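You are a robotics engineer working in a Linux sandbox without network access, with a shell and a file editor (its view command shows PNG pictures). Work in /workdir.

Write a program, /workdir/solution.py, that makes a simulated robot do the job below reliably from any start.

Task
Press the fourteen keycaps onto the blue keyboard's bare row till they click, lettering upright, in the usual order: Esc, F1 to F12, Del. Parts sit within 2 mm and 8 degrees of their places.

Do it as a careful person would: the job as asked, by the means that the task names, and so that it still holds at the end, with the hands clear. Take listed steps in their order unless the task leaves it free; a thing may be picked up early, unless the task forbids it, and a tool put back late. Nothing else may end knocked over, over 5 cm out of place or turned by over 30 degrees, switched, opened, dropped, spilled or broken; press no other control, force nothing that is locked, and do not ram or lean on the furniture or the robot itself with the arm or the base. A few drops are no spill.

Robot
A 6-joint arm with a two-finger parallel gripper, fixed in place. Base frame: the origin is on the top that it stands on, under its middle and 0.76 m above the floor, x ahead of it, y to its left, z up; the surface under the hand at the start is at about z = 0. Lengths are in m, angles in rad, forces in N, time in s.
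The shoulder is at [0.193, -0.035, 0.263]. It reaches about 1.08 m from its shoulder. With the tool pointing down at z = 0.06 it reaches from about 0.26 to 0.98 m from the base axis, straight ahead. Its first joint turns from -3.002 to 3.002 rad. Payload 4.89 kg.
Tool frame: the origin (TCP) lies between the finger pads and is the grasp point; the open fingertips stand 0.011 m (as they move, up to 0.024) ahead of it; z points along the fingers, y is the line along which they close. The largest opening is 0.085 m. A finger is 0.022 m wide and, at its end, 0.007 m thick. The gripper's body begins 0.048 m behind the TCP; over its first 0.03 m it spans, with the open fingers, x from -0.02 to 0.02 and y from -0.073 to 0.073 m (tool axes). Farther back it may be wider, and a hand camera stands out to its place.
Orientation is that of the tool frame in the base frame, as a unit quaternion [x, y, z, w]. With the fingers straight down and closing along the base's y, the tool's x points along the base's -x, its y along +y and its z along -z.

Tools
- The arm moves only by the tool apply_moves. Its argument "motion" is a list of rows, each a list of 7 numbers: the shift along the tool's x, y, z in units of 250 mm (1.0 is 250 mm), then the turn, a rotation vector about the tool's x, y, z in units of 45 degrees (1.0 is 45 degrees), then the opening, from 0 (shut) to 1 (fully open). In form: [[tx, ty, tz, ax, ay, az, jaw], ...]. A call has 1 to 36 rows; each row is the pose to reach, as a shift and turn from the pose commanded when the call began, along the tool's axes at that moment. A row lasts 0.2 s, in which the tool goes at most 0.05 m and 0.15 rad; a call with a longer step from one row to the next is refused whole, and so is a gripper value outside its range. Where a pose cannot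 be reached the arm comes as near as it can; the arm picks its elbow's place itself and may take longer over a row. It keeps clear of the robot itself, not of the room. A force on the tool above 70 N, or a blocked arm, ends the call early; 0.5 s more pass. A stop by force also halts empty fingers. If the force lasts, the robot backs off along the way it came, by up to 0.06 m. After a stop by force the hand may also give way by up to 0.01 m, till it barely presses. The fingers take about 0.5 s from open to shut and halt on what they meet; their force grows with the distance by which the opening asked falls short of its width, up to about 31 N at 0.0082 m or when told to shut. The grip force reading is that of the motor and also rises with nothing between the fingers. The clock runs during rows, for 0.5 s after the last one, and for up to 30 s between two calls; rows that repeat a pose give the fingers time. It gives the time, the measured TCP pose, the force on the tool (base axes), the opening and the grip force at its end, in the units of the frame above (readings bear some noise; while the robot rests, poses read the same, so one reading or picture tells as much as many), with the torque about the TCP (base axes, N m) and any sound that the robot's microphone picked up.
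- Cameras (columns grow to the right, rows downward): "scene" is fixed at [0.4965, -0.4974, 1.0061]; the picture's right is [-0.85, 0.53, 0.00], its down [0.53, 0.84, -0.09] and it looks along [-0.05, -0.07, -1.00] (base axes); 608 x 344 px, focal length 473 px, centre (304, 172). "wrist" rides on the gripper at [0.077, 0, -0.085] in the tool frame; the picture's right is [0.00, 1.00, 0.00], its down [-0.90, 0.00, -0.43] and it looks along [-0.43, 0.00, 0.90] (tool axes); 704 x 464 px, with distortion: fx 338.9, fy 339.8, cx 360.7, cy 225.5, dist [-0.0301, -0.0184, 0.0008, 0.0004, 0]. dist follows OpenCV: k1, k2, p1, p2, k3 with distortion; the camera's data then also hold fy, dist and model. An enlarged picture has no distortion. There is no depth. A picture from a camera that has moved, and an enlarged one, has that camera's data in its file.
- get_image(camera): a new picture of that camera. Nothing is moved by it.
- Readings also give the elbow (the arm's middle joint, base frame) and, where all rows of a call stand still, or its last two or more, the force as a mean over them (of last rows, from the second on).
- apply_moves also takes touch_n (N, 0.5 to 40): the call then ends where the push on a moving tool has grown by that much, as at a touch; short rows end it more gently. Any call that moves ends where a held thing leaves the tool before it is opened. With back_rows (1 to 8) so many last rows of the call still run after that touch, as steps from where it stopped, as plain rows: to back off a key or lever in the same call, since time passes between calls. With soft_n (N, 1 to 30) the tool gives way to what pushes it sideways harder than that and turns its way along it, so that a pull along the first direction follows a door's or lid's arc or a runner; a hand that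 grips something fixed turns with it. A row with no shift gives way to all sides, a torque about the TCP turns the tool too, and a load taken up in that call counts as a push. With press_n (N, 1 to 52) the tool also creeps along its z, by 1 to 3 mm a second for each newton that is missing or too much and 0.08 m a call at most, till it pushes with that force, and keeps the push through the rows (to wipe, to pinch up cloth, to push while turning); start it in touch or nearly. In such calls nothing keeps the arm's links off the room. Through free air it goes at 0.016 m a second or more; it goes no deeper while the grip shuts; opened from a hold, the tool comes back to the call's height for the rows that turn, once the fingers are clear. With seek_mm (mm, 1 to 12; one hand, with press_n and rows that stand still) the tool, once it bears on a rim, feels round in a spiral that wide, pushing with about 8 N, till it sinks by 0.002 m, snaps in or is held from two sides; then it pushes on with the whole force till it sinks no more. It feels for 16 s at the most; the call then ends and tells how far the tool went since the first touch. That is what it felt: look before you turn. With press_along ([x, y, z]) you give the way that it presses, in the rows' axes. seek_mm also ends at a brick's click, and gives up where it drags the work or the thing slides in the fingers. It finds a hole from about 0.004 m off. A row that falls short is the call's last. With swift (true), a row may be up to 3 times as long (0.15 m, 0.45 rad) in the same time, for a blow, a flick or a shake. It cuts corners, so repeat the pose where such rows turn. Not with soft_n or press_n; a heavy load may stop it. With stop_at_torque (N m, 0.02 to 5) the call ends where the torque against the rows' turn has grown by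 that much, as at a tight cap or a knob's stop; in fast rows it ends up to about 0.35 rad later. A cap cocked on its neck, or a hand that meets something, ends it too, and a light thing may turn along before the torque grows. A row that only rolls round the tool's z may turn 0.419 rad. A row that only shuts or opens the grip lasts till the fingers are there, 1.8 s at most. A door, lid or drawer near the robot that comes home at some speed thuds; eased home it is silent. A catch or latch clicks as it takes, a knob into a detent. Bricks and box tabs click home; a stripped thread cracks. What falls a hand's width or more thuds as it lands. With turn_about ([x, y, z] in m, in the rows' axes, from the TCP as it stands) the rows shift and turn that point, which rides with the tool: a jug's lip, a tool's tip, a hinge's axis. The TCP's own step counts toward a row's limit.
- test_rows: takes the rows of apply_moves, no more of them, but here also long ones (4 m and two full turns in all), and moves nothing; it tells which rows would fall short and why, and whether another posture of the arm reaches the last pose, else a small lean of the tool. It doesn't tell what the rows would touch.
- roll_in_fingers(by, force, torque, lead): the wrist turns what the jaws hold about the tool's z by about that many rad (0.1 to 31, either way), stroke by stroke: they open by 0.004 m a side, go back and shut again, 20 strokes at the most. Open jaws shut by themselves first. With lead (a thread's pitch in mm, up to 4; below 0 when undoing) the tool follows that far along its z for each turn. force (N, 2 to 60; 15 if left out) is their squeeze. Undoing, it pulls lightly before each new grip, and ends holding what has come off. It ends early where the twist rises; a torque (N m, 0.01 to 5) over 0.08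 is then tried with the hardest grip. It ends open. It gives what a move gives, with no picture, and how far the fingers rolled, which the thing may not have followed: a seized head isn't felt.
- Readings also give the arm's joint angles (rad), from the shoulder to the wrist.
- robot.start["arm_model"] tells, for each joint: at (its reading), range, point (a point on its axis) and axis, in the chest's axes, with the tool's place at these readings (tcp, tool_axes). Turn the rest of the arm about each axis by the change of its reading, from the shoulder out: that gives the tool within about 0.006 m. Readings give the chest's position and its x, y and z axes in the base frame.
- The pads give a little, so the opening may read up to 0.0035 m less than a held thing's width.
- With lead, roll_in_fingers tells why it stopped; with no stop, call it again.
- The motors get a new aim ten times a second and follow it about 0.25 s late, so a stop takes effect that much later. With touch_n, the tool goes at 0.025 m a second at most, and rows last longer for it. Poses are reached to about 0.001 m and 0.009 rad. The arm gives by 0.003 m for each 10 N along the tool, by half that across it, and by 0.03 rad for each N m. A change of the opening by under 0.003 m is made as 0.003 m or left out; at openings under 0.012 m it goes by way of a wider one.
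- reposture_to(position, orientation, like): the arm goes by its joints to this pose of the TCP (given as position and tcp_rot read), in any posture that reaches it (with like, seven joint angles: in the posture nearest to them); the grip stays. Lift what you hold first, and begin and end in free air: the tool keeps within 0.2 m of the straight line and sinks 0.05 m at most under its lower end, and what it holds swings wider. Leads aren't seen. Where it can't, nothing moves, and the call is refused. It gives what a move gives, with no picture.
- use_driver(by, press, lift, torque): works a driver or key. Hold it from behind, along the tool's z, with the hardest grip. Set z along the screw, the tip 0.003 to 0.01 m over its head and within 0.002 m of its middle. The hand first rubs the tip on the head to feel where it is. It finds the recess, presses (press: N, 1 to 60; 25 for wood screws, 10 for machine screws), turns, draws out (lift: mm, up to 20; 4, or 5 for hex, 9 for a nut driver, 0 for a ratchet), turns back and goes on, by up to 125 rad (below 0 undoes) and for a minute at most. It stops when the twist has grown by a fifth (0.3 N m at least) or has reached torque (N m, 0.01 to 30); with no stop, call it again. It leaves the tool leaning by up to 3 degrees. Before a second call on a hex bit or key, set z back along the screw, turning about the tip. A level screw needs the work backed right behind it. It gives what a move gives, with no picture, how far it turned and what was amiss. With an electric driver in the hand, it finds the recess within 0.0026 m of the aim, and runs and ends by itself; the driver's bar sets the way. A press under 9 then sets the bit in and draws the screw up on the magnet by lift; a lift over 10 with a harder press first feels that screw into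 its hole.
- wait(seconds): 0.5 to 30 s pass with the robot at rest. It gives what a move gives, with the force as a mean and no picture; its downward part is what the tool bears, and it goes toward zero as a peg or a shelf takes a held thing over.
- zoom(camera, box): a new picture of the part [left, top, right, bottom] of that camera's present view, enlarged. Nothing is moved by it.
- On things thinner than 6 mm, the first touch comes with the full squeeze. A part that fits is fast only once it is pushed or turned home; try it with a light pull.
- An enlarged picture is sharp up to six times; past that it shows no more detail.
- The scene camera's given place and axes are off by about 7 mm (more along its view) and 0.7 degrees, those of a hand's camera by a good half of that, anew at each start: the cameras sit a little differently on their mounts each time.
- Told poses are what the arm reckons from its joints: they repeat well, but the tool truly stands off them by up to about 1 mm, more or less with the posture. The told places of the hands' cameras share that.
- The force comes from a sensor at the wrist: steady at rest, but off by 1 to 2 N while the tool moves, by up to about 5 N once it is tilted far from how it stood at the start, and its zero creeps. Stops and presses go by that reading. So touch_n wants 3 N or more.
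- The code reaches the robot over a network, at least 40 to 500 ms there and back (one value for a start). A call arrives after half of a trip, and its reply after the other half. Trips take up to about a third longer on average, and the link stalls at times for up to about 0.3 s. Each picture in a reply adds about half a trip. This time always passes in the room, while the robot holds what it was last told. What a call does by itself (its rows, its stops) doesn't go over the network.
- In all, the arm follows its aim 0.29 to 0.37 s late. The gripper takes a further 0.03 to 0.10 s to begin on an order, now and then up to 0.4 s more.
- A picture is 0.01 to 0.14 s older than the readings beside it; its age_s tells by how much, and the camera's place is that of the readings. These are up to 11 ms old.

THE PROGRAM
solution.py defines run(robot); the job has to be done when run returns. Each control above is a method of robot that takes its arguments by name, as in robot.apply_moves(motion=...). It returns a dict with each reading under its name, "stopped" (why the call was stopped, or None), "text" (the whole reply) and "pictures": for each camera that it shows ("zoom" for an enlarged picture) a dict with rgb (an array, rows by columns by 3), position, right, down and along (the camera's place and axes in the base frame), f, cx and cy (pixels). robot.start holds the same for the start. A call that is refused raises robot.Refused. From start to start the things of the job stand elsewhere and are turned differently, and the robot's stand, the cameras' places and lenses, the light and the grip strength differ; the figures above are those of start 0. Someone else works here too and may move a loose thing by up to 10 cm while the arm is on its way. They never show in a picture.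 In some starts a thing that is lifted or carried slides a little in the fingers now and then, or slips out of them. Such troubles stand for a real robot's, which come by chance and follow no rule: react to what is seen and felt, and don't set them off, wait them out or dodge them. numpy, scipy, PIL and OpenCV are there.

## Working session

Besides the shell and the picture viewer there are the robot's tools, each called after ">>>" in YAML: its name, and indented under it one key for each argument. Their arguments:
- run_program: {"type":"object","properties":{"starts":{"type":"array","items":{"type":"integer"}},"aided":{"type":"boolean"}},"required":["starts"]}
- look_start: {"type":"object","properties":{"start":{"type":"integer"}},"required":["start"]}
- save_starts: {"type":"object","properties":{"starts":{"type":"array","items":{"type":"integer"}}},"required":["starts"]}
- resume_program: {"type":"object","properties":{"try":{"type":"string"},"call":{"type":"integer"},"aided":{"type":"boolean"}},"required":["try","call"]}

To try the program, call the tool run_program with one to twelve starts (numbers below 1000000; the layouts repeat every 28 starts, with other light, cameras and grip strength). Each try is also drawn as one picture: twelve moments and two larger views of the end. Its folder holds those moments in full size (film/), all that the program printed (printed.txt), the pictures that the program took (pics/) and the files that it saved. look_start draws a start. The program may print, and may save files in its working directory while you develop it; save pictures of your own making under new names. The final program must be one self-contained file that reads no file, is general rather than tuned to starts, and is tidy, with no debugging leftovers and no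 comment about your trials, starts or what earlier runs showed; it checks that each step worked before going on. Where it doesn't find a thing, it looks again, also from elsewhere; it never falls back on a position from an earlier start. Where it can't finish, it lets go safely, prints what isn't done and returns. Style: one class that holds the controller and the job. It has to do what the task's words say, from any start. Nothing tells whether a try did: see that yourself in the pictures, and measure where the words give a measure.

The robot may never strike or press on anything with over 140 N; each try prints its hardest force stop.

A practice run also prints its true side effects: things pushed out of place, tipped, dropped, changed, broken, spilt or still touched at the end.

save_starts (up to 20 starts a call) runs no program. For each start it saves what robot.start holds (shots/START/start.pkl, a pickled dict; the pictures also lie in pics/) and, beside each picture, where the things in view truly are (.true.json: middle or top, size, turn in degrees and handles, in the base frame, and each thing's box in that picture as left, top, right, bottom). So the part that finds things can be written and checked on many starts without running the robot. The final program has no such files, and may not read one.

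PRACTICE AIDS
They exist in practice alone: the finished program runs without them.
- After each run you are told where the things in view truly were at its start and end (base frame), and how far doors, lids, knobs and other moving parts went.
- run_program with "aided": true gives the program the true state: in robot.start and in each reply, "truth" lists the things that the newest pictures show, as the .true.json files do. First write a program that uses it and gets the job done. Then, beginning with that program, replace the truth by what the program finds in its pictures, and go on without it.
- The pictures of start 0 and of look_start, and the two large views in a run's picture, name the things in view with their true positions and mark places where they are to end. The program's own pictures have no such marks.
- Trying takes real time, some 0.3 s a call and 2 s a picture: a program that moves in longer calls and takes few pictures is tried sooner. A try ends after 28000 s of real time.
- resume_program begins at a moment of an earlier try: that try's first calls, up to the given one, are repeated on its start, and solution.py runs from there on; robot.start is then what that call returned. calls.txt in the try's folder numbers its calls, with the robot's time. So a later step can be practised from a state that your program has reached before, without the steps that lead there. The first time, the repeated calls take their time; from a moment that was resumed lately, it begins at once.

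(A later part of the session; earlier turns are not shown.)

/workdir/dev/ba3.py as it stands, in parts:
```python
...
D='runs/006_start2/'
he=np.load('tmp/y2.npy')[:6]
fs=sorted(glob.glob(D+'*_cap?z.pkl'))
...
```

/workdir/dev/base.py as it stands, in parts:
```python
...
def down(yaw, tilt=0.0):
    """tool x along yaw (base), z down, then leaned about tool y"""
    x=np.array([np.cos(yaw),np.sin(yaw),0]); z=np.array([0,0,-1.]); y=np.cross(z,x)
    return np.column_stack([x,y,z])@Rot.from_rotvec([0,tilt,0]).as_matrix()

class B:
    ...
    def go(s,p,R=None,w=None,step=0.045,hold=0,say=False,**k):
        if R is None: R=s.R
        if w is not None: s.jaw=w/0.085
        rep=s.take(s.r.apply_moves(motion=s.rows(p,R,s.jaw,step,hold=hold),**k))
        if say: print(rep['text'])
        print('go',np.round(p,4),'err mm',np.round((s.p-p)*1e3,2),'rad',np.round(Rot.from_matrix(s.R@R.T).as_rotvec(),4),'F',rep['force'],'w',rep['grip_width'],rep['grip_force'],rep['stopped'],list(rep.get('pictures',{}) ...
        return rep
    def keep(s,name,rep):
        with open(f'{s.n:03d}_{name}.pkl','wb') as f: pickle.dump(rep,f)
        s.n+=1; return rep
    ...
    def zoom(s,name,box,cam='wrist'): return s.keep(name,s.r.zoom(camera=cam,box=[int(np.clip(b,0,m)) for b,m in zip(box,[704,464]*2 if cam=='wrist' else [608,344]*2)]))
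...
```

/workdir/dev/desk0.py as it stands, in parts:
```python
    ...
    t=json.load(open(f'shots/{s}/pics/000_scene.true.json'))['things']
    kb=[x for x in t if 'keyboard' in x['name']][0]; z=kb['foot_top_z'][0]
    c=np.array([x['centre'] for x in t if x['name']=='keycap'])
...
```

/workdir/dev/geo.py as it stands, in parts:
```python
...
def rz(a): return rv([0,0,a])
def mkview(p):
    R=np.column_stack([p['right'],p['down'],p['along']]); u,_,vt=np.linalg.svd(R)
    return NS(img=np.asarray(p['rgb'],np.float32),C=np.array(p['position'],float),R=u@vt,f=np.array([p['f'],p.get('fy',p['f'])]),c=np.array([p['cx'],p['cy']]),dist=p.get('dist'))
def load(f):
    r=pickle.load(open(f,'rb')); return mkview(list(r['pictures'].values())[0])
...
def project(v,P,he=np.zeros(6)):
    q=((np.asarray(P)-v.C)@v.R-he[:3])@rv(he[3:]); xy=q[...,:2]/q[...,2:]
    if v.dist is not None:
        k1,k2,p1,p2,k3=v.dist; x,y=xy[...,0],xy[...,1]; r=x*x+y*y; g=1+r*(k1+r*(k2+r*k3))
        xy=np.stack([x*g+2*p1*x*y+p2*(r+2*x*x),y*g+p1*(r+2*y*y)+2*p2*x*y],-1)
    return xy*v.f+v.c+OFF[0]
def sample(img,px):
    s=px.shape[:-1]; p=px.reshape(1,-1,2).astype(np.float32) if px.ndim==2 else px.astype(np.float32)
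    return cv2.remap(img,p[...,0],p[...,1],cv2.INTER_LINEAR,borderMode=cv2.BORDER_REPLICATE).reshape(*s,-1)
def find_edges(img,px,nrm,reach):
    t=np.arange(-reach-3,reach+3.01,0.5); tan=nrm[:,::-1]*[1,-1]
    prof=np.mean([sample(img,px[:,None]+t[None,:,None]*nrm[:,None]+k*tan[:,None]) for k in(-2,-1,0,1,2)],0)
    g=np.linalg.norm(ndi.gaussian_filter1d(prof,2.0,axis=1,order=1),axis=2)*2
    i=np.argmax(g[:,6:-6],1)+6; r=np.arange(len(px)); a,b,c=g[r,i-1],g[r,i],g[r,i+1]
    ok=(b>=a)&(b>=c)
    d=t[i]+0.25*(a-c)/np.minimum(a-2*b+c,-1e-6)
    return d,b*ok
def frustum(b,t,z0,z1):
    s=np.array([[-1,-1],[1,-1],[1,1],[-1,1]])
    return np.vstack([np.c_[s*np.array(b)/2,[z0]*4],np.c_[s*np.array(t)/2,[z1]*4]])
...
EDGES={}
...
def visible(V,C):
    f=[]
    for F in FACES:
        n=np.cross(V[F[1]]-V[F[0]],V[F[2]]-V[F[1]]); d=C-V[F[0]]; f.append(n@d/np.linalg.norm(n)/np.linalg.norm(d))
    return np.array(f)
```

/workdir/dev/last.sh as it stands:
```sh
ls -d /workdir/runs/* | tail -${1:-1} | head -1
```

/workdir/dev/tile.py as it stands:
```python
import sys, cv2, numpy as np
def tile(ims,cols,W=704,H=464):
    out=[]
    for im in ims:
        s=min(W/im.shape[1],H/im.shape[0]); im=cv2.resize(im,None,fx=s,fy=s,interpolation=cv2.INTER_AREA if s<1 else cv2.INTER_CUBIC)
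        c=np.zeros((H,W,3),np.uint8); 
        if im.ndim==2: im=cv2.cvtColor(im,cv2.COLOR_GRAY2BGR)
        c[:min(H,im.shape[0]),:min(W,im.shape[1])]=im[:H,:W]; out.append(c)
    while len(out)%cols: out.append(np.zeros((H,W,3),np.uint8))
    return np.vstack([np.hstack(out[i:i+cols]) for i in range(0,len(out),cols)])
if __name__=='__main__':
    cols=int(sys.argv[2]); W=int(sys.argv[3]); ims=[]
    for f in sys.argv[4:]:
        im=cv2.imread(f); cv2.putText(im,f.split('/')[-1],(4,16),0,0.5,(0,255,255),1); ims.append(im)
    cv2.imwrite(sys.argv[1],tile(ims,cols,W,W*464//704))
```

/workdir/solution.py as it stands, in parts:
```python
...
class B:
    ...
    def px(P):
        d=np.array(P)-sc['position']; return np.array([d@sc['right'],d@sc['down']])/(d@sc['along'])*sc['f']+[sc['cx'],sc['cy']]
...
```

```bash
cd /workdir; D=$(sh dev/last.sh); python3 - <<E
import pickle,glob,numpy as np,re
o=pickle.load(open(glob.glob('$D/*probe.pkl')[0],'rb'))
o.sort(key=lambda x:np.hypot(x[4][1],max(0,x[4][2])))
for p,R,yaw,tilt,(q,r,h),t in o:
    if 'every' in t: print('ok%.0f'%(1e3*np.hypot(r,max(0,h))),end=' ')
    elif np.hypot(r,max(0,h))>0.15: print('\nNO r%.0f h%.0f'%(r*1e3,h*1e3),np.round(q,2),round(yaw,1),round(tilt,2),re.sub(r'.*?\(','',t)[:55])
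    else: print('no%.0f'%(1e3*np.hypot(r,max(0,h))),end=' ')
E
cd $D/pics; python3 /workdir/dev/tile.py /workdir/tmp/a.png 2 704 *zoom.png
```

```text
no125 no125 no126 no127 no128 no128 no128 no129 no130 no130 no130 no130 no130 no131 no131 no132 no132 no132 no133 no133 no133 no134 no135 no135 no135 no136 no136 no136 no137 no138 no138 no138 no138 no139 no139 no139 no140 no140 no141 no141 no141 no141 no141 no141 no142 no142 no142 no142 no142 no142 no142 no143 no143 no144 no144 no144 no145 no145 ok147 no147 ok147 ok148 no148 ok149 ok149 ok149 ok150 ok150 ok150 ok150 ok151 ok151 ok152 
NO r130 h77 [-1.16 -0.14  0.    2.78  2.42  1.47 -2.74] -1.6 -0.24 row 16: the arm would meet the robot's body; short by 0
ok152 ok154 ok154 ok154 ok155 ok155 ok155 ok156 ok156 ok156 ok157 ok157 ok158 ok158 ok158 ok159 ok159 ok161 ok161 ok162 ok164 ok165 ok165 ok165 ok165 ok166 ok166 ok166 ok166 ok167 ok167 ok169 ok169 ok171 ok172 ok174 ok174 ok174 ok174 ok175 ok175 ok176 ok177 ok179 ok179 ok180 ok181 ok181 ok181 ok181 ok182 ok182 ok184 ok185 ok186 ok187 ok187 ok188 ok190 ok190 ok193 ok193 ok193 ok194 ok194 ok195 ok195 ok196 ok196 ok197 ok197 ok198 ok198 ok199 ok199 ok200 
```

View /workdir/tmp/a.png

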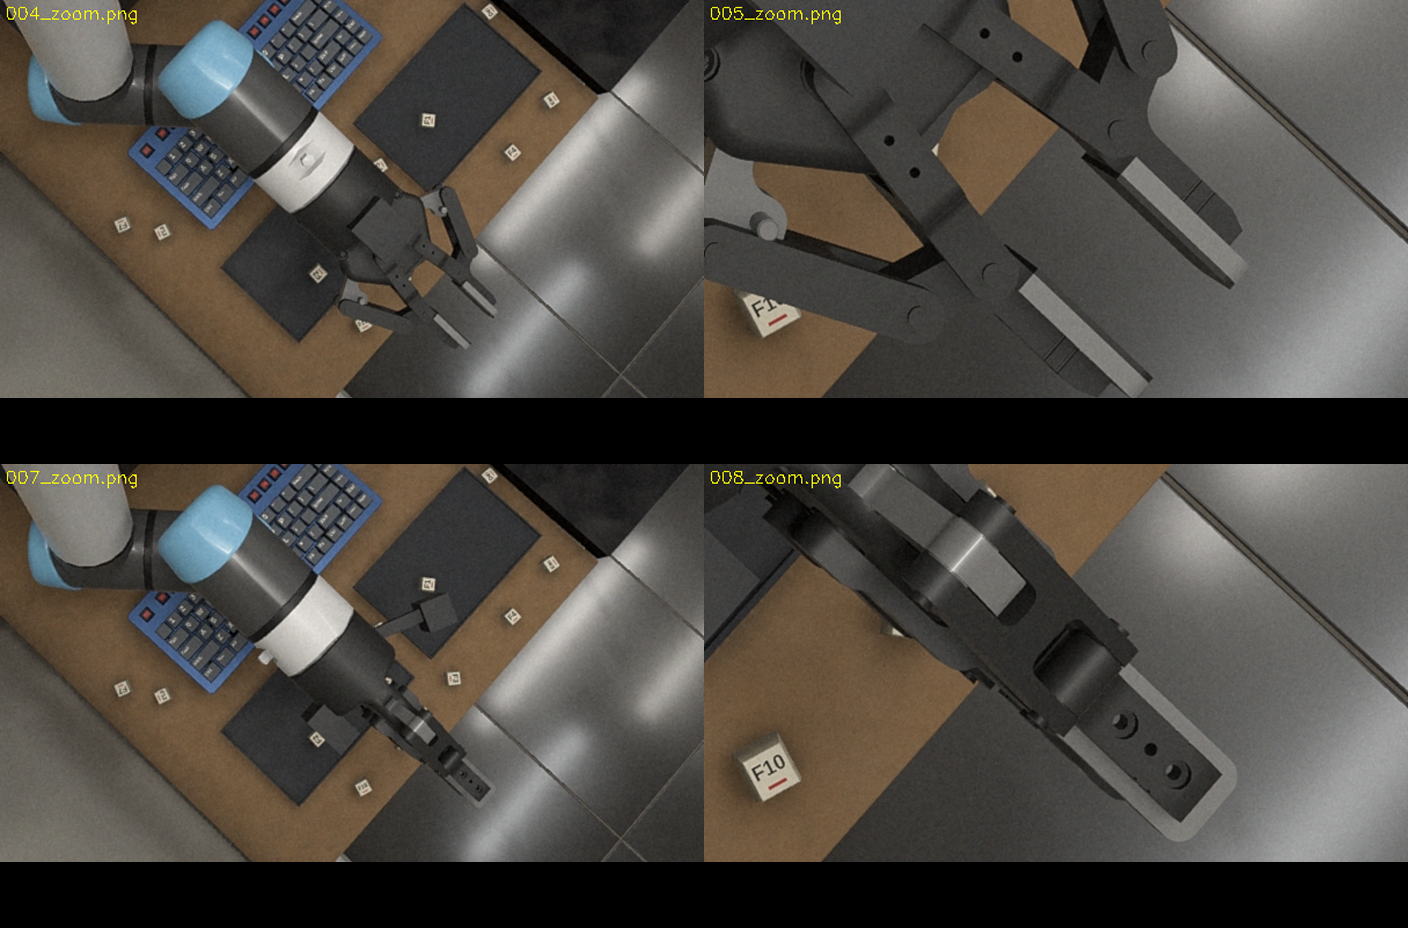

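```bash
cd /workdir; D=$(sh dev/last.sh); python3 - <<E
import sys; sys.path.insert(0,'dev')
from geo import *
from tile import tile
ims=[]
for f,g in zip(sorted(glob.glob('$D/*hand.pkl')),sorted(glob.glob('$D/*_mv.pkl'))):
    v=load(f); m=pickle.load(open(g,'rb')); R=Rot.from_quat(m['tcp_rot']).as_matrix(); p=np.array(m['position'])
    ax=0 if abs(R[2,0])<0.5 else 1
    a,z=np.meshgrid(np.arange(-140,140,.4),np.arange(-330,50,.4),indexing='ij')
    P=p+a[...,None]*1e-3*R[:,ax]+z[...,None]*1e-3*R[:,2]
    im=(255*(sample(v.img,project(v,P))/255)**0.55)[...,::-1].astype(np.uint8).copy()
    for k in range(-320,50,20):
        x=int((k+330)/.4); im[:,x]=im[:,x]//2+[0,90,90]; cv2.putText(im,str(k),(x+1,12),0,.4,(0,255,255))
    for k in range(-120,140,20):
        y=int((k+140)/.4); im[y]=im[y]//2+[0,90,90]; cv2.putText(im,'xy'[ax]+str(k),(0,y-2),0,.4,(0,255,255))
    ims.append(im)
cv2.imwrite('tmp/b.png',np.hstack(ims))
E
```

```text
(no output)
```

View /workdir/tmp/b.png

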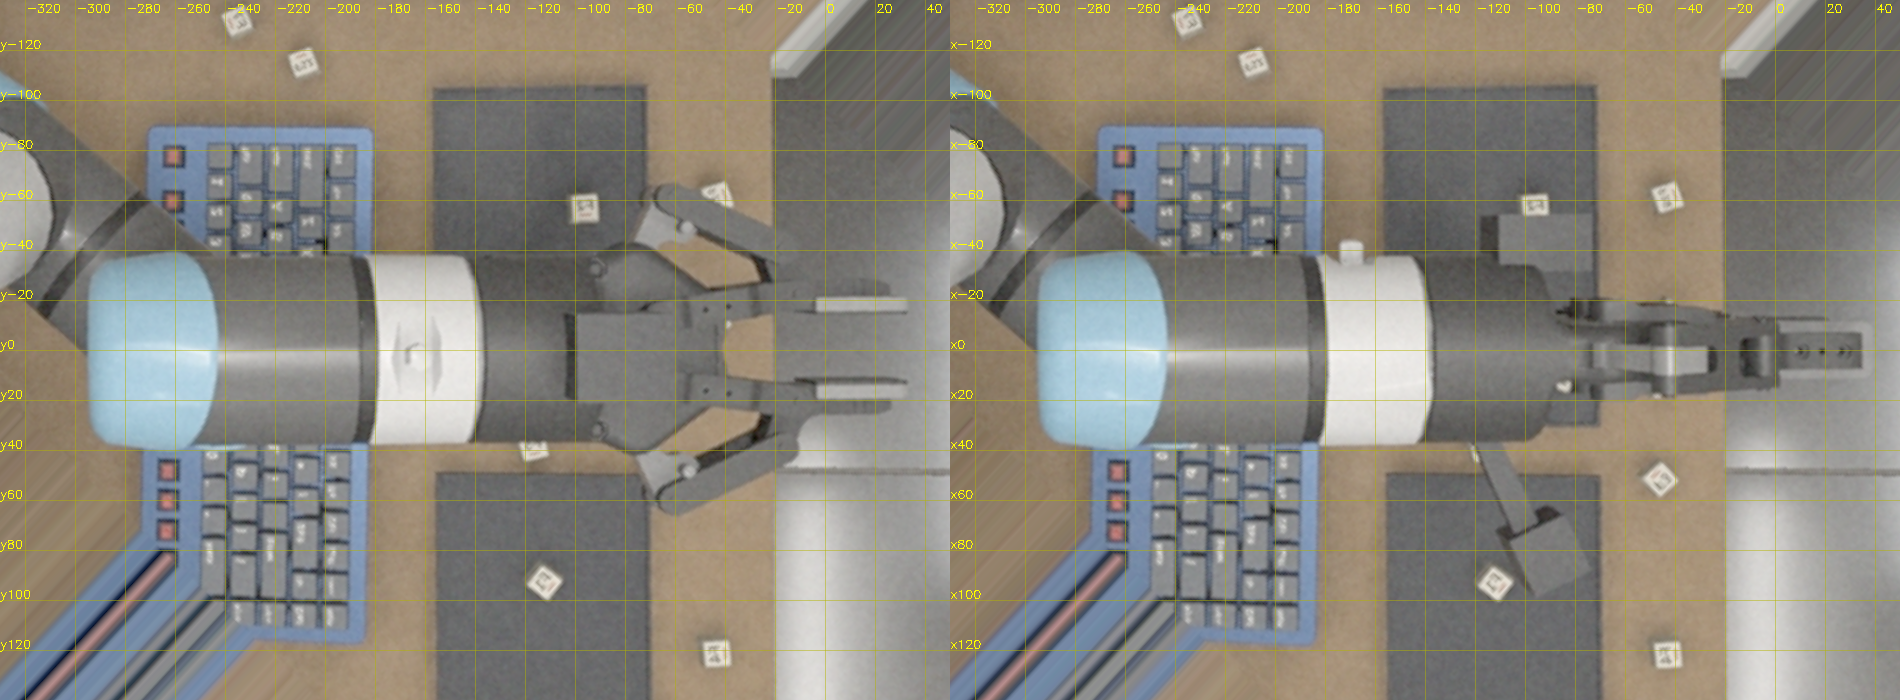

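```bash
cd /workdir; cat dev/base.py - > solution.py <<'E'

def run(robot):
    b=B(robot)
    caps=[t for t in robot.start['truth'] if t['name']=='keycap']; b.keep('truth',caps)
    for k,t in enumerate(caps):
        c=np.array(t['centre'])
        for j,(yaw,tilt,dist) in enumerate([(3.9,0.44,0.2) if np.hypot(*c[:2])<0.7 else (3.9,0.0,0.2),(3.9+0.8,0.0,0.2)]):
            R=down(yaw,tilt); d=np.array([-0.43,0,0.903])
            if np.hypot(*c[:2])>0.85: d=np.array([-0.6,0,0.8]); R=down(3.9+0.2*j,-0.15)
            p=c-R@(np.array([0.077,0,-0.085])+dist*d); b.go(p,R,hold=2)
            y=225 if d[0]>-0.5 else 294
            b.zoom(f'cap{k:02d}_{j}',[360-58,y-38,360+58,y+38])
E
python3 - <<'E'
import sys; sys.path.insert(0,'/workdir/dev')
from geo import *
import json
np.set_printoptions(precision=2,suppress=True,linewidth=170)
out={'scene':[], 'wrist':[]}
for s in range(40):
    d=pickle.load(open(f'shots/{s}/start.pkl','rb'))
    for cam in out:
        I=cv2.GaussianBlur(d['pictures'][cam]['rgb'].astype(np.float32),(0,0),1.2); r,g,b=I[...,0],I[...,1]+1,I[...,2]
        m=(r>1.1*g)&(r<1.7*g)&(g>1.2*b)&(r>45); m=cv2.erode(m.astype(np.uint8),np.ones((7,7)))>0
        k=(b>1.6*r+5)&(b>1.3*g)&(b>50); k=cv2.erode(k.astype(np.uint8),np.ones((2,2)))>0
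        if m.sum()>3000: out[cam].append([*np.percentile((r/g)[m],[1,50,99]),*np.percentile((b/g)[m],[1,50,99]),np.median(g[m]),*(np.median((I/g[...,None])[k],0)[[0,2]] if k.sum()>50 else [np.nan]*2)])
for c,o in out.items(): o=np.array(o); print(c,len(o)); print(np.nanmin(o,0)); print(np.nanmedian(o,0)); print(np.nanmax(o,0))
E
```

```text
scene 40
[ 1.12  1.19  1.21  0.59  0.63  0.66 80.51  0.69  1.32]
[ 1.23  1.26  1.28  0.65  0.69  0.72 99.    0.74  1.36]
[  1.29   1.37   1.4    0.73   0.75   0.83 133.18   0.77   1.47]
wrist 40
[ 1.11  1.15  1.17  0.58  0.61  0.65 59.98  0.65  1.31]
[  1.22   1.25   1.28   0.66   0.69   0.73 111.38   0.71   1.39]
[  1.27   1.32   1.4    0.7    0.81   0.83 139.71   0.76   1.46]
```

>>> run_program:
  starts: [2]
  aided: true

```text
start 2: the program ran to its end; ended at 83 s after 56 calls; force stops 0; side effects: none; picture: runs/012_start2/film.png
truly, at the start (base frame, m): blue keyboard middle [0.652, 0.291, -0.003], turned 43.0 degrees; keycap middle [0.361, 0.423, -0.014], turned -100.0 degrees; keycap middle [0.64, 0.536, -0.01], turned -82.0 degrees; keycap middle [0.314, 0.406, -0.014], turned -71.0 degrees; keycap middle [0.595, 0.504, -0.01], turned 28.0 degrees; keycap middle [0.767, 0.47, -0.014], turned 140.0 degrees; keycap middle [0.43, 0.502, -0.014], turned -30.0 degrees; keycap middle [0.657, 0.696, -0.014], turned 164.0 degrees; keycap middle [0.502, 0.593, -0.014], turned 150.0 degrees; keycap middle [0.374, 0.31, -0.01], turned 43.0 degrees; keycap middle [0.382, 0.469, -0.014], turned 68.0 degrees; keycap middle [0.461, 0.567, -0.014], turned 79.0 degrees; keycap middle [0.475, 0.41, -0.01], turned -98.0 degrees; keycap middle [0.561, 0.44, -0.01], turned 63.0 degrees; keycap middle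 [0.41, 0.351, -0.01], turned 165.0 degrees; drying tray middle [0.429, 0.35, -0.016], turned -134.0 degrees
truly, at the end (base frame, m): blue keyboard middle [0.652, 0.291, -0.003], turned 43.0 degrees; keycap middle [0.361, 0.423, -0.014], turned -100.0 degrees; keycap middle [0.64, 0.536, -0.01], turned -82.0 degrees; keycap middle [0.314, 0.406, -0.014], turned -71.0 degrees; keycap middle [0.595, 0.504, -0.01], turned 28.0 degrees; keycap middle [0.767, 0.47, -0.014], turned 140.0 degrees; keycap middle [0.43, 0.502, -0.014], turned -30.0 degrees; keycap middle [0.657, 0.696, -0.014], turned 164.0 degrees; keycap middle [0.502, 0.593, -0.014], turned 150.0 degrees; keycap middle [0.374, 0.31, -0.01], turned 43.0 degrees; keycap middle [0.382, 0.469, -0.014], turned 68.0 degrees; keycap middle [0.461, 0.567, -0.014], turned 79.0 degrees; keycap middle [0.475, 0.41, -0.01], turned -98.0 degrees; keycap middle [0.561, 0.44, -0.01], turned 63.0 degrees; keycap middle [0.41, 0.351, -0.01], turned 165.0 degrees; drying tray middle [0.429, 0.35, -0.016], turned -134.0 degrees
  0.06 -0.23] rad [0.0038 0.0031 0.0006] F [0.2, 0.7, 0.0] w 0.0853 0.1 None [] None t 29.1
go [0.4536 0.5244 0.0763] err mm [ 0.05 -0.11 -0.33] rad [ 0.0005 -0.0079  0.0003] F [1.1, -0.1, -0.3] w 0.0853 0.1 None [] None t 32.2
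go [0.4299 0.493  0.0816] err mm [-0.19  0.1   0.  ] rad [ 0.0014  0.0042 -0.0018] F [1.1, 0.9, 0.9] w 0.0853 0.1 None [] None t 35.3
go [0.618  0.659  0.0537] err mm [-0.3   0.05 -0.93] rad [-0.0021  0.0004  0.0036] F [0.5, -0.2, 0.1] w 0.0853 0.0 None [] None t 38.2
go [0.6261 0.652  0.0537] err mm [0.28 0.56 0.37] rad [-0.0011 -0.0038 -0.0063] F [-0.3, 0.7, 0.4] w 0.0853 0.1 None [] None t 40.3
go [0.4955 0.5868 0.0816] err mm [ 0.13 -1.31  0.4 ] rad [0.0011 0.0026 0.0041] F [1.0, 0.9, 0.4] w 0.0853 0.0 None [] None t 42.8
go [0.5019 0.584  0.0816] err mm [ 0.01  0.6  -0.2 ] rad [-0.0028  0.0028 -0.0046] F [0.5, 1.2, 0.5] w 0.0853 0.0 None [] None t 45.7
go [0.3976 0.3324 0.0803] err mm [ 1.15 -0.61 -0.93] rad [ 0.0019 -0.0026  0.0057] F [1.8, 0.3, -0.7] w 0.0853 0.0 None [] None t 48.8
go [0.3739 0.301  0.0856] err mm [0.11 0.1  0.4 ] rad [-0.0057  0.      0.0011] F [0.6, 0.7, 0.4] w 0.0853 0.0 None [] None t 51.9
go [0.4056 0.4914 0.0763] err mm [ 0.15 -0.01  0.97] rad [ 0.0053 -0.0001 -0.0043] F [0.6, 0.7, -0.8] w 0.0853 0.0 None [] None t 55.0
go [0.3819 0.46   0.0816] err mm [ 0.31 -0.    0.2 ] rad [0.     0.0028 0.0039] F [0.1, 0.6, -0.2] w 0.0853 0.1 None [] None t 58.1
go [0.4545 0.5608 0.0816] err mm [-0.17 -0.41  0.  ] rad [-0.003  -0.0033  0.0015] F [0.5, -0.3, -0.1] w 0.0853 0.0 None [] None t 61.0
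go [0.4609 0.558  0.0816] err mm [ 0.61  0.3  -0.5 ] rad [-0.0014  0.0043 -0.0046] F [0.3, 0.8, 0.2] w 0.0853 0.0 None [] None t 63.9
go [0.4986 0.4324 0.0803] err mm [-0.35  0.19  0.27] rad [0.0059 0.0006 0.    ] F [1.1, 0.9, -0.8] w 0.0853 0.1 None [] None t 67.0
go [0.4749 0.401  0.0856] err mm [ 0.01 -0.2  -0.2 ] rad [ 0.0014 -0.0014 -0.0018] F [0.9, 0.5, 0.4] w 0.0853 0.0 None [] None t 70.1
go [0.5545 0.4338 0.0856] err mm [ 0.43  0.19 -0.  ] rad [ 0.0007 -0.0019  0.0015] F [0.3, 0.5, 0.2] w 0.0853 0.2 None [] None t 73.0
go [0.5609 0.431  0.0856] err mm [-0.29 -0.1  -0.3 ] rad [-0.0028  0.      0.0011] F [0.8, 0.2, 0.1] w 0.0853 0.0 None [] None t 75.9
go [0.4336 0.3734 0.0803] err mm [-0.15  0.29  0.27] rad [-0.0028 -0.0008 -0.0021] F [1.9, 0.4, -0.3] w 0.0853 0.0 None [] None t 79.0
go [0.4099 0.342  0.0856] err mm [ 0.41 -0.6  -0.  ] rad [ 0.0014 -0.0014  0.0011] F [0.8, 0.7, 0.9] w 0.0853 0.1 None [] None t 82.1
```

```bash
cd /workdir; D=$(sh dev/last.sh); echo $D; cat > dev/tmpl.py <<E
import sys; sys.path.insert(0,'/workdir/dev')
from geo import *
from tile import tile
np.set_printoptions(precision=2,suppress=True,linewidth=170)
D='$D/'; he=np.load('tmp/y2.npy')[:6]
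caps=pickle.load(open(glob.glob(D+'*truth.pkl')[0],'rb')); ims=[]; T=[]
for k,t in enumerate(caps):
  tt=[]
  for j in range(2):
    v=load(glob.glob(D+f'*cap{k:02d}_{j}.pkl')[0])
    def model(y): return frustum([.0182]*2,[.0143]*2,-.0116,0)@rz(y[3]).T+y[:3]
    y=np.array([*t['centre'][:2],t['foot_top_z'][1]-.0004,np.radians(t['yaw'])]); z0=y[2]
    for reach in(1.2,.8,.5,.3,.3):
        V=model(y); px=project(v,V,he); sc=v.f[0]/np.linalg.norm(V[0]-v.C)/1e3
        f=visible(V,v.C); E=[e for e,fs in EDGES.items() if (f[fs[0]]>0)!=(f[fs[1]]>0) or (1 in fs and min(f[fs])>0.1 and reach<1)]
        a=np.repeat([e[0] for e in E],9); b=np.repeat([e[1] for e in E],9); s_=np.tile(np.linspace(.15,.85,9),len(E))[:,None]
        p=px[a]*(1-s_)+px[b]*s_; n=(px[b]-px[a])[:,::-1]*[1,-1]; n/=np.linalg.norm(n,axis=1)[:,None]
        d,s=find_edges(v.img,p,n,max(1.5,round(reach*sc))); q=p+d[:,None]*n
        def res(y):
            M=model(y); return np.r_[((project(v,M[a]*(1-s_)+M[b]*s_,he)-q)*n).sum(1)/0.4*(s>2),(y[2]-z0)/5e-4]
        r=least_squares(res,y,loss='cauchy',x_scale=1e-3); y=r.x
    print(k,(y[:3]-[*t['centre'][:2],z0])*1e3,round(np.degrees(y[3])-t['yaw'],1),round(np.median(abs(r.fun))*.4,2),end=' | ')
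    g=(np.arange(160)-79.5)*1e-4; X,Y=np.meshgrid(g,-g); P=np.stack([X,Y,0*X],-1)@rz(y[3]).T+y[:3]
    tt.append(sample(v.img,project(v,P,he))); im=tt[-1][...,::-1].astype(np.uint8).copy(); cv2.putText(im,str(k),(2,12),0,.45,(0,255,255)); ims.append(im)
  print(); T.append(tt)
np.save('tmp/tops.npy',np.array(T)); cv2.imwrite('tmp/a.png',tile(ims,10,160,160))
E
python3 dev/tmpl.py
```

```text
/workdir/runs/012_start2
0 [-0.13 -0.36 -1.19] -0.5 0.13 | 0 [ 0.   -0.17 -0.33] -0.4 0.22 | 
1 [-0.15 -0.51  0.5 ] -0.4 0.32 | 1 [ 0.24 -0.1  -0.25] -0.4 0.23 | 
2 [ 0.26  0.   -0.95] -0.5 0.11 | 2 [ 0.41  0.25 -0.32] -0.4 0.17 | 
3 [0.49 0.33 0.25] -0.1 0.2 | 3 [0.87 0.32 0.06] 0.1 0.19 | 
4 [ 0.37  0.17 -0.67] 0.2 0.19 | 4 [ 0.31  0.1  -0.52] 0.2 0.24 | 
5 [-0.08  0.63 -1.16] -0.1 0.09 | 5 [ 0.18  0.67 -0.01] -0.2 0.36 | 
6 [ 0.12  0.91 -0.35] -0.1 0.13 | 6 [ 0.34  0.77 -0.4 ] -0.1 0.15 | 
7 [ 0.68  0.45 -0.57] -0.2 0.24 | 7 [0.8  0.33 0.14] -0.5 0.35 | 
8 [ 0.21  0.01 -0.83] -0.1 0.1 | 8 [ 0.71 -0.22  0.58] -0.1 0.24 | 
9 [ 0.31  0.4  -1.17] 0.1 0.12 | 9 [ 0.46  0.42 -0.18] 0.0 0.24 | 
10 [ 1.03  0.58 -0.34] 0.0 0.21 | 10 [0.75 0.68 0.  ] 0.1 0.18 | 
11 [ 0.32 -0.07 -0.91] -0.3 0.1 | 11 [ 0.33 -0.07 -0.16] -0.2 0.25 | 
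12 [ 0.5  -0.53  0.01] 0.1 0.25 | 12 [ 0.56 -0.5   0.17] -0.0 0.2 | 
13 [-0.17 -0.37 -0.8 ] 0.0 0.1 | 13 [ 0.21 -0.43  0.09] -0.0 0.09 | 
```

View /workdir/tmp/a.png

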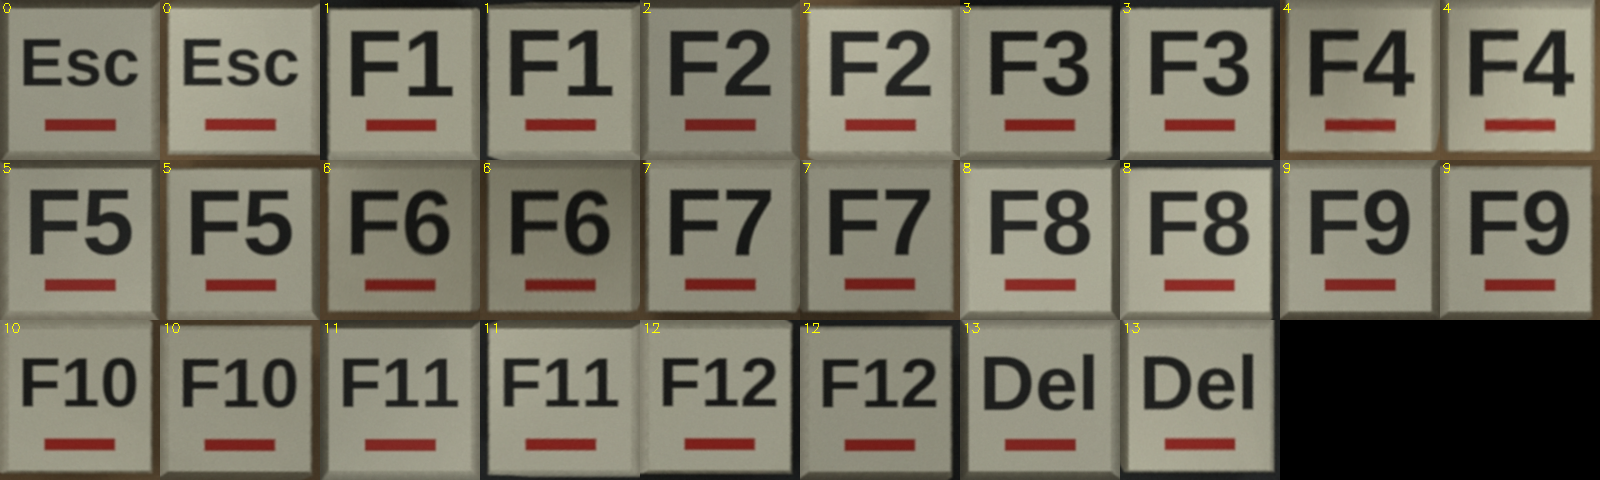

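```bash
cd /workdir; cat > dev/tmpl2.py <<'E'
import sys; sys.path.insert(0,'/workdir/dev')
from geo import *
np.set_printoptions(precision=3,suppress=True,linewidth=170)
D='runs/012_start2/'; he=np.load('tmp/y2.npy')[:6]
caps=pickle.load(open(glob.glob(D+'*truth.pkl')[0],'rb'))
vs=[(k,load(glob.glob(D+f'*cap{k:02d}_{j}.pkl')[0])) for k in range(14) for j in range(2)]
def model(z,i):
    g=z[:8]; y=z[8+4*i:12+4*i]; k=vs[i][0]
    V=np.vstack([frustum([g[0]]*2,[g[1]]*2,0,g[2]),frustum(g[3:5],g[3:5],0,g[2])[4:]+[0,g[5],0]])
    return V@rz(y[3]).T+[y[0],y[1],caps[k]['foot_top_z'][0]+y[2]+g[6]]
z=np.r_[.0182,.0143,.0116,.0071,.0012,-.0045,0,0,np.ravel([[*caps[k]['centre'][:2],0,np.radians(caps[k]['yaw'])] for k,_ in vs])]
for reach in(1.2,.7,.4,.3,.3):
    O=[]
    for i,(k,v) in enumerate(vs):
        V=model(z,i); px=project(v,V,he); sc=v.f[0]/np.linalg.norm(V[0]-v.C)/1e3
        f=visible(V,v.C); E=[e for e,fs in EDGES.items() if (f[fs[0]]>0)!=(f[fs[1]]>0) or (1 in fs and min(f[fs])>0.1 and reach<.5)]+([(8,9),(9,10),(10,11),(11,8)] if reach<.5 else [])
        a=np.repeat([e[0] for e in E],7); b=np.repeat([e[1] for e in E],7); t=np.tile(np.linspace(.2,.8,7),len(E))[:,None]
        p=px[a]*(1-t)+px[b]*t; n=(px[b]-px[a])[:,::-1]*[1,-1]; n/=np.linalg.norm(n,axis=1)[:,None]
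        d,s=find_edges(v.img,p,n,max(1.5,round(reach*sc))); ok=s>2; O.append((a[ok],b[ok],t[ok],(p+d[:,None]*n)[ok],n[ok]))
    z0=z.copy()
    def res(z):
        o=[]
        for i,(a,b,t,q,n) in enumerate(O):
            M=model(z,i); o.append(((project(vs[i][1],M[a]*(1-t)+M[b]*t,he)-q)*n).sum(1)/0.4)
        return np.concatenate(o+[z[10::4]/2e-4,(z[:8]-z0[:8])/1e-3,[z[6]/3e-5]])
    r=least_squares(res,z,loss='cauchy',x_scale=1e-3,max_nfev=10); z=r.x
    print(z[:7]*1e3,np.median(abs(r.fun))*.4)
print(z[10::4]*1e3)
# lettering: 48 x 28 cells of 0.28 mm -> bitmaps
S=0.00028; out=[]; ims=[]
for k in range(14):
    acc=[]
    for i in(2*k,2*k+1):
        y=z[8+4*i:12+4*i]; X,Y=np.meshgrid((np.arange(48*4)-95.5)*S/4,(95.5-np.arange(48*4))*S/4)
        P=np.stack([X,Y,0*X],-1)@rz(y[3]).T+model(z,i)[4:8].mean(0); v=vs[i][1]
        g=sample(v.img,project(v,P,he))[...,1]; g=cv2.resize(g,(48,48),interpolation=cv2.INTER_AREA)
        bg=cv2.blur(cv2.dilate(cv2.blur(g,(3,3)),np.ones((9,9))),(9,9)); g=g/bg; lo=np.percentile(g[6:30],5); acc.append((g-lo)/(1-lo))
    m=np.mean(acc,0)<0.5; out.append(m)
out=np.array(out); print('rows',np.nonzero(out.any((0,2)))[0],'cols',np.nonzero(out.any((0,1)))[0])
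np.save('tmp/bitmaps.npy',out)
print('\n'.join(''.join('#' if c else '.' for c in np.r_[out[6][r],out[10][r]]) for r in range(5,44,2)))
E
time python3 dev/tmpl2.py
```

```text
[18.089 14.886 11.173  7.1    1.2   -4.5    0.139] 0.9708797341297104
[18.055 14.945 11.135  7.1    1.2   -4.5    0.251] 0.36808180390411727
[18.103 14.691 11.462  7.021  1.189 -4.485  0.28 ] 0.4230342686412497
[18.118 14.504 11.622  7.01   1.097 -4.464  0.279] 0.4250307853065291
[18.134 14.199 11.458  7.011  1.203 -4.491  0.366] 0.38814103298336833
[-0.04  -0.168 -0.05  -0.171 -0.031 -0.049  0.243  0.189 -0.222 -0.254 -0.036  0.112 -0.051 -0.047  0.026  0.11  -0.008  0.019 -0.057  0.052  0.237  0.055 -0.007 -0.071
  0.018 -0.133 -0.013 -0.11 ]
rows [ 6  7  8  9 10 11 12 13 14 15 16 17 18 19 20 21 22 23 24 25 26 27 28 29 38 39 40 41] cols [ 3  4  5  6  7  8  9 10 11 12 13 14 15 16 17 18 19 20 21 22 23 24 25 26 27 28 29 30 31 32 33 34 35 36 37 38 39 40 41 42 43 44]
................................................................................................
.......################.......########..........................................................
.......################.....############..............................................##........
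.......####................####.....####.............############....######........########.....
.......####...............####.......................###............##.####.......###....###....
.......####...............####..######...............###................###......####.....###...
.......#####..............##############.............####...............###......###......###...
.......################...#####.....#####............############.......###......###......###...
.......####...............####.......####............###................###......####....####...
.......####...............####.......####............###................###.......####...###....
.......####................#####....#####............###............###########....########.....
......#####.................###########.........................................................
................................###.............................................................
................................................................................................
................................................................................................
................................................................................................
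................................................................................................
...........#########################........................#########################...........
...........#########################.........................########################...........
................................................................................................
real	0m8.027s
user	0m8.254s
sys	0m0.442s
```

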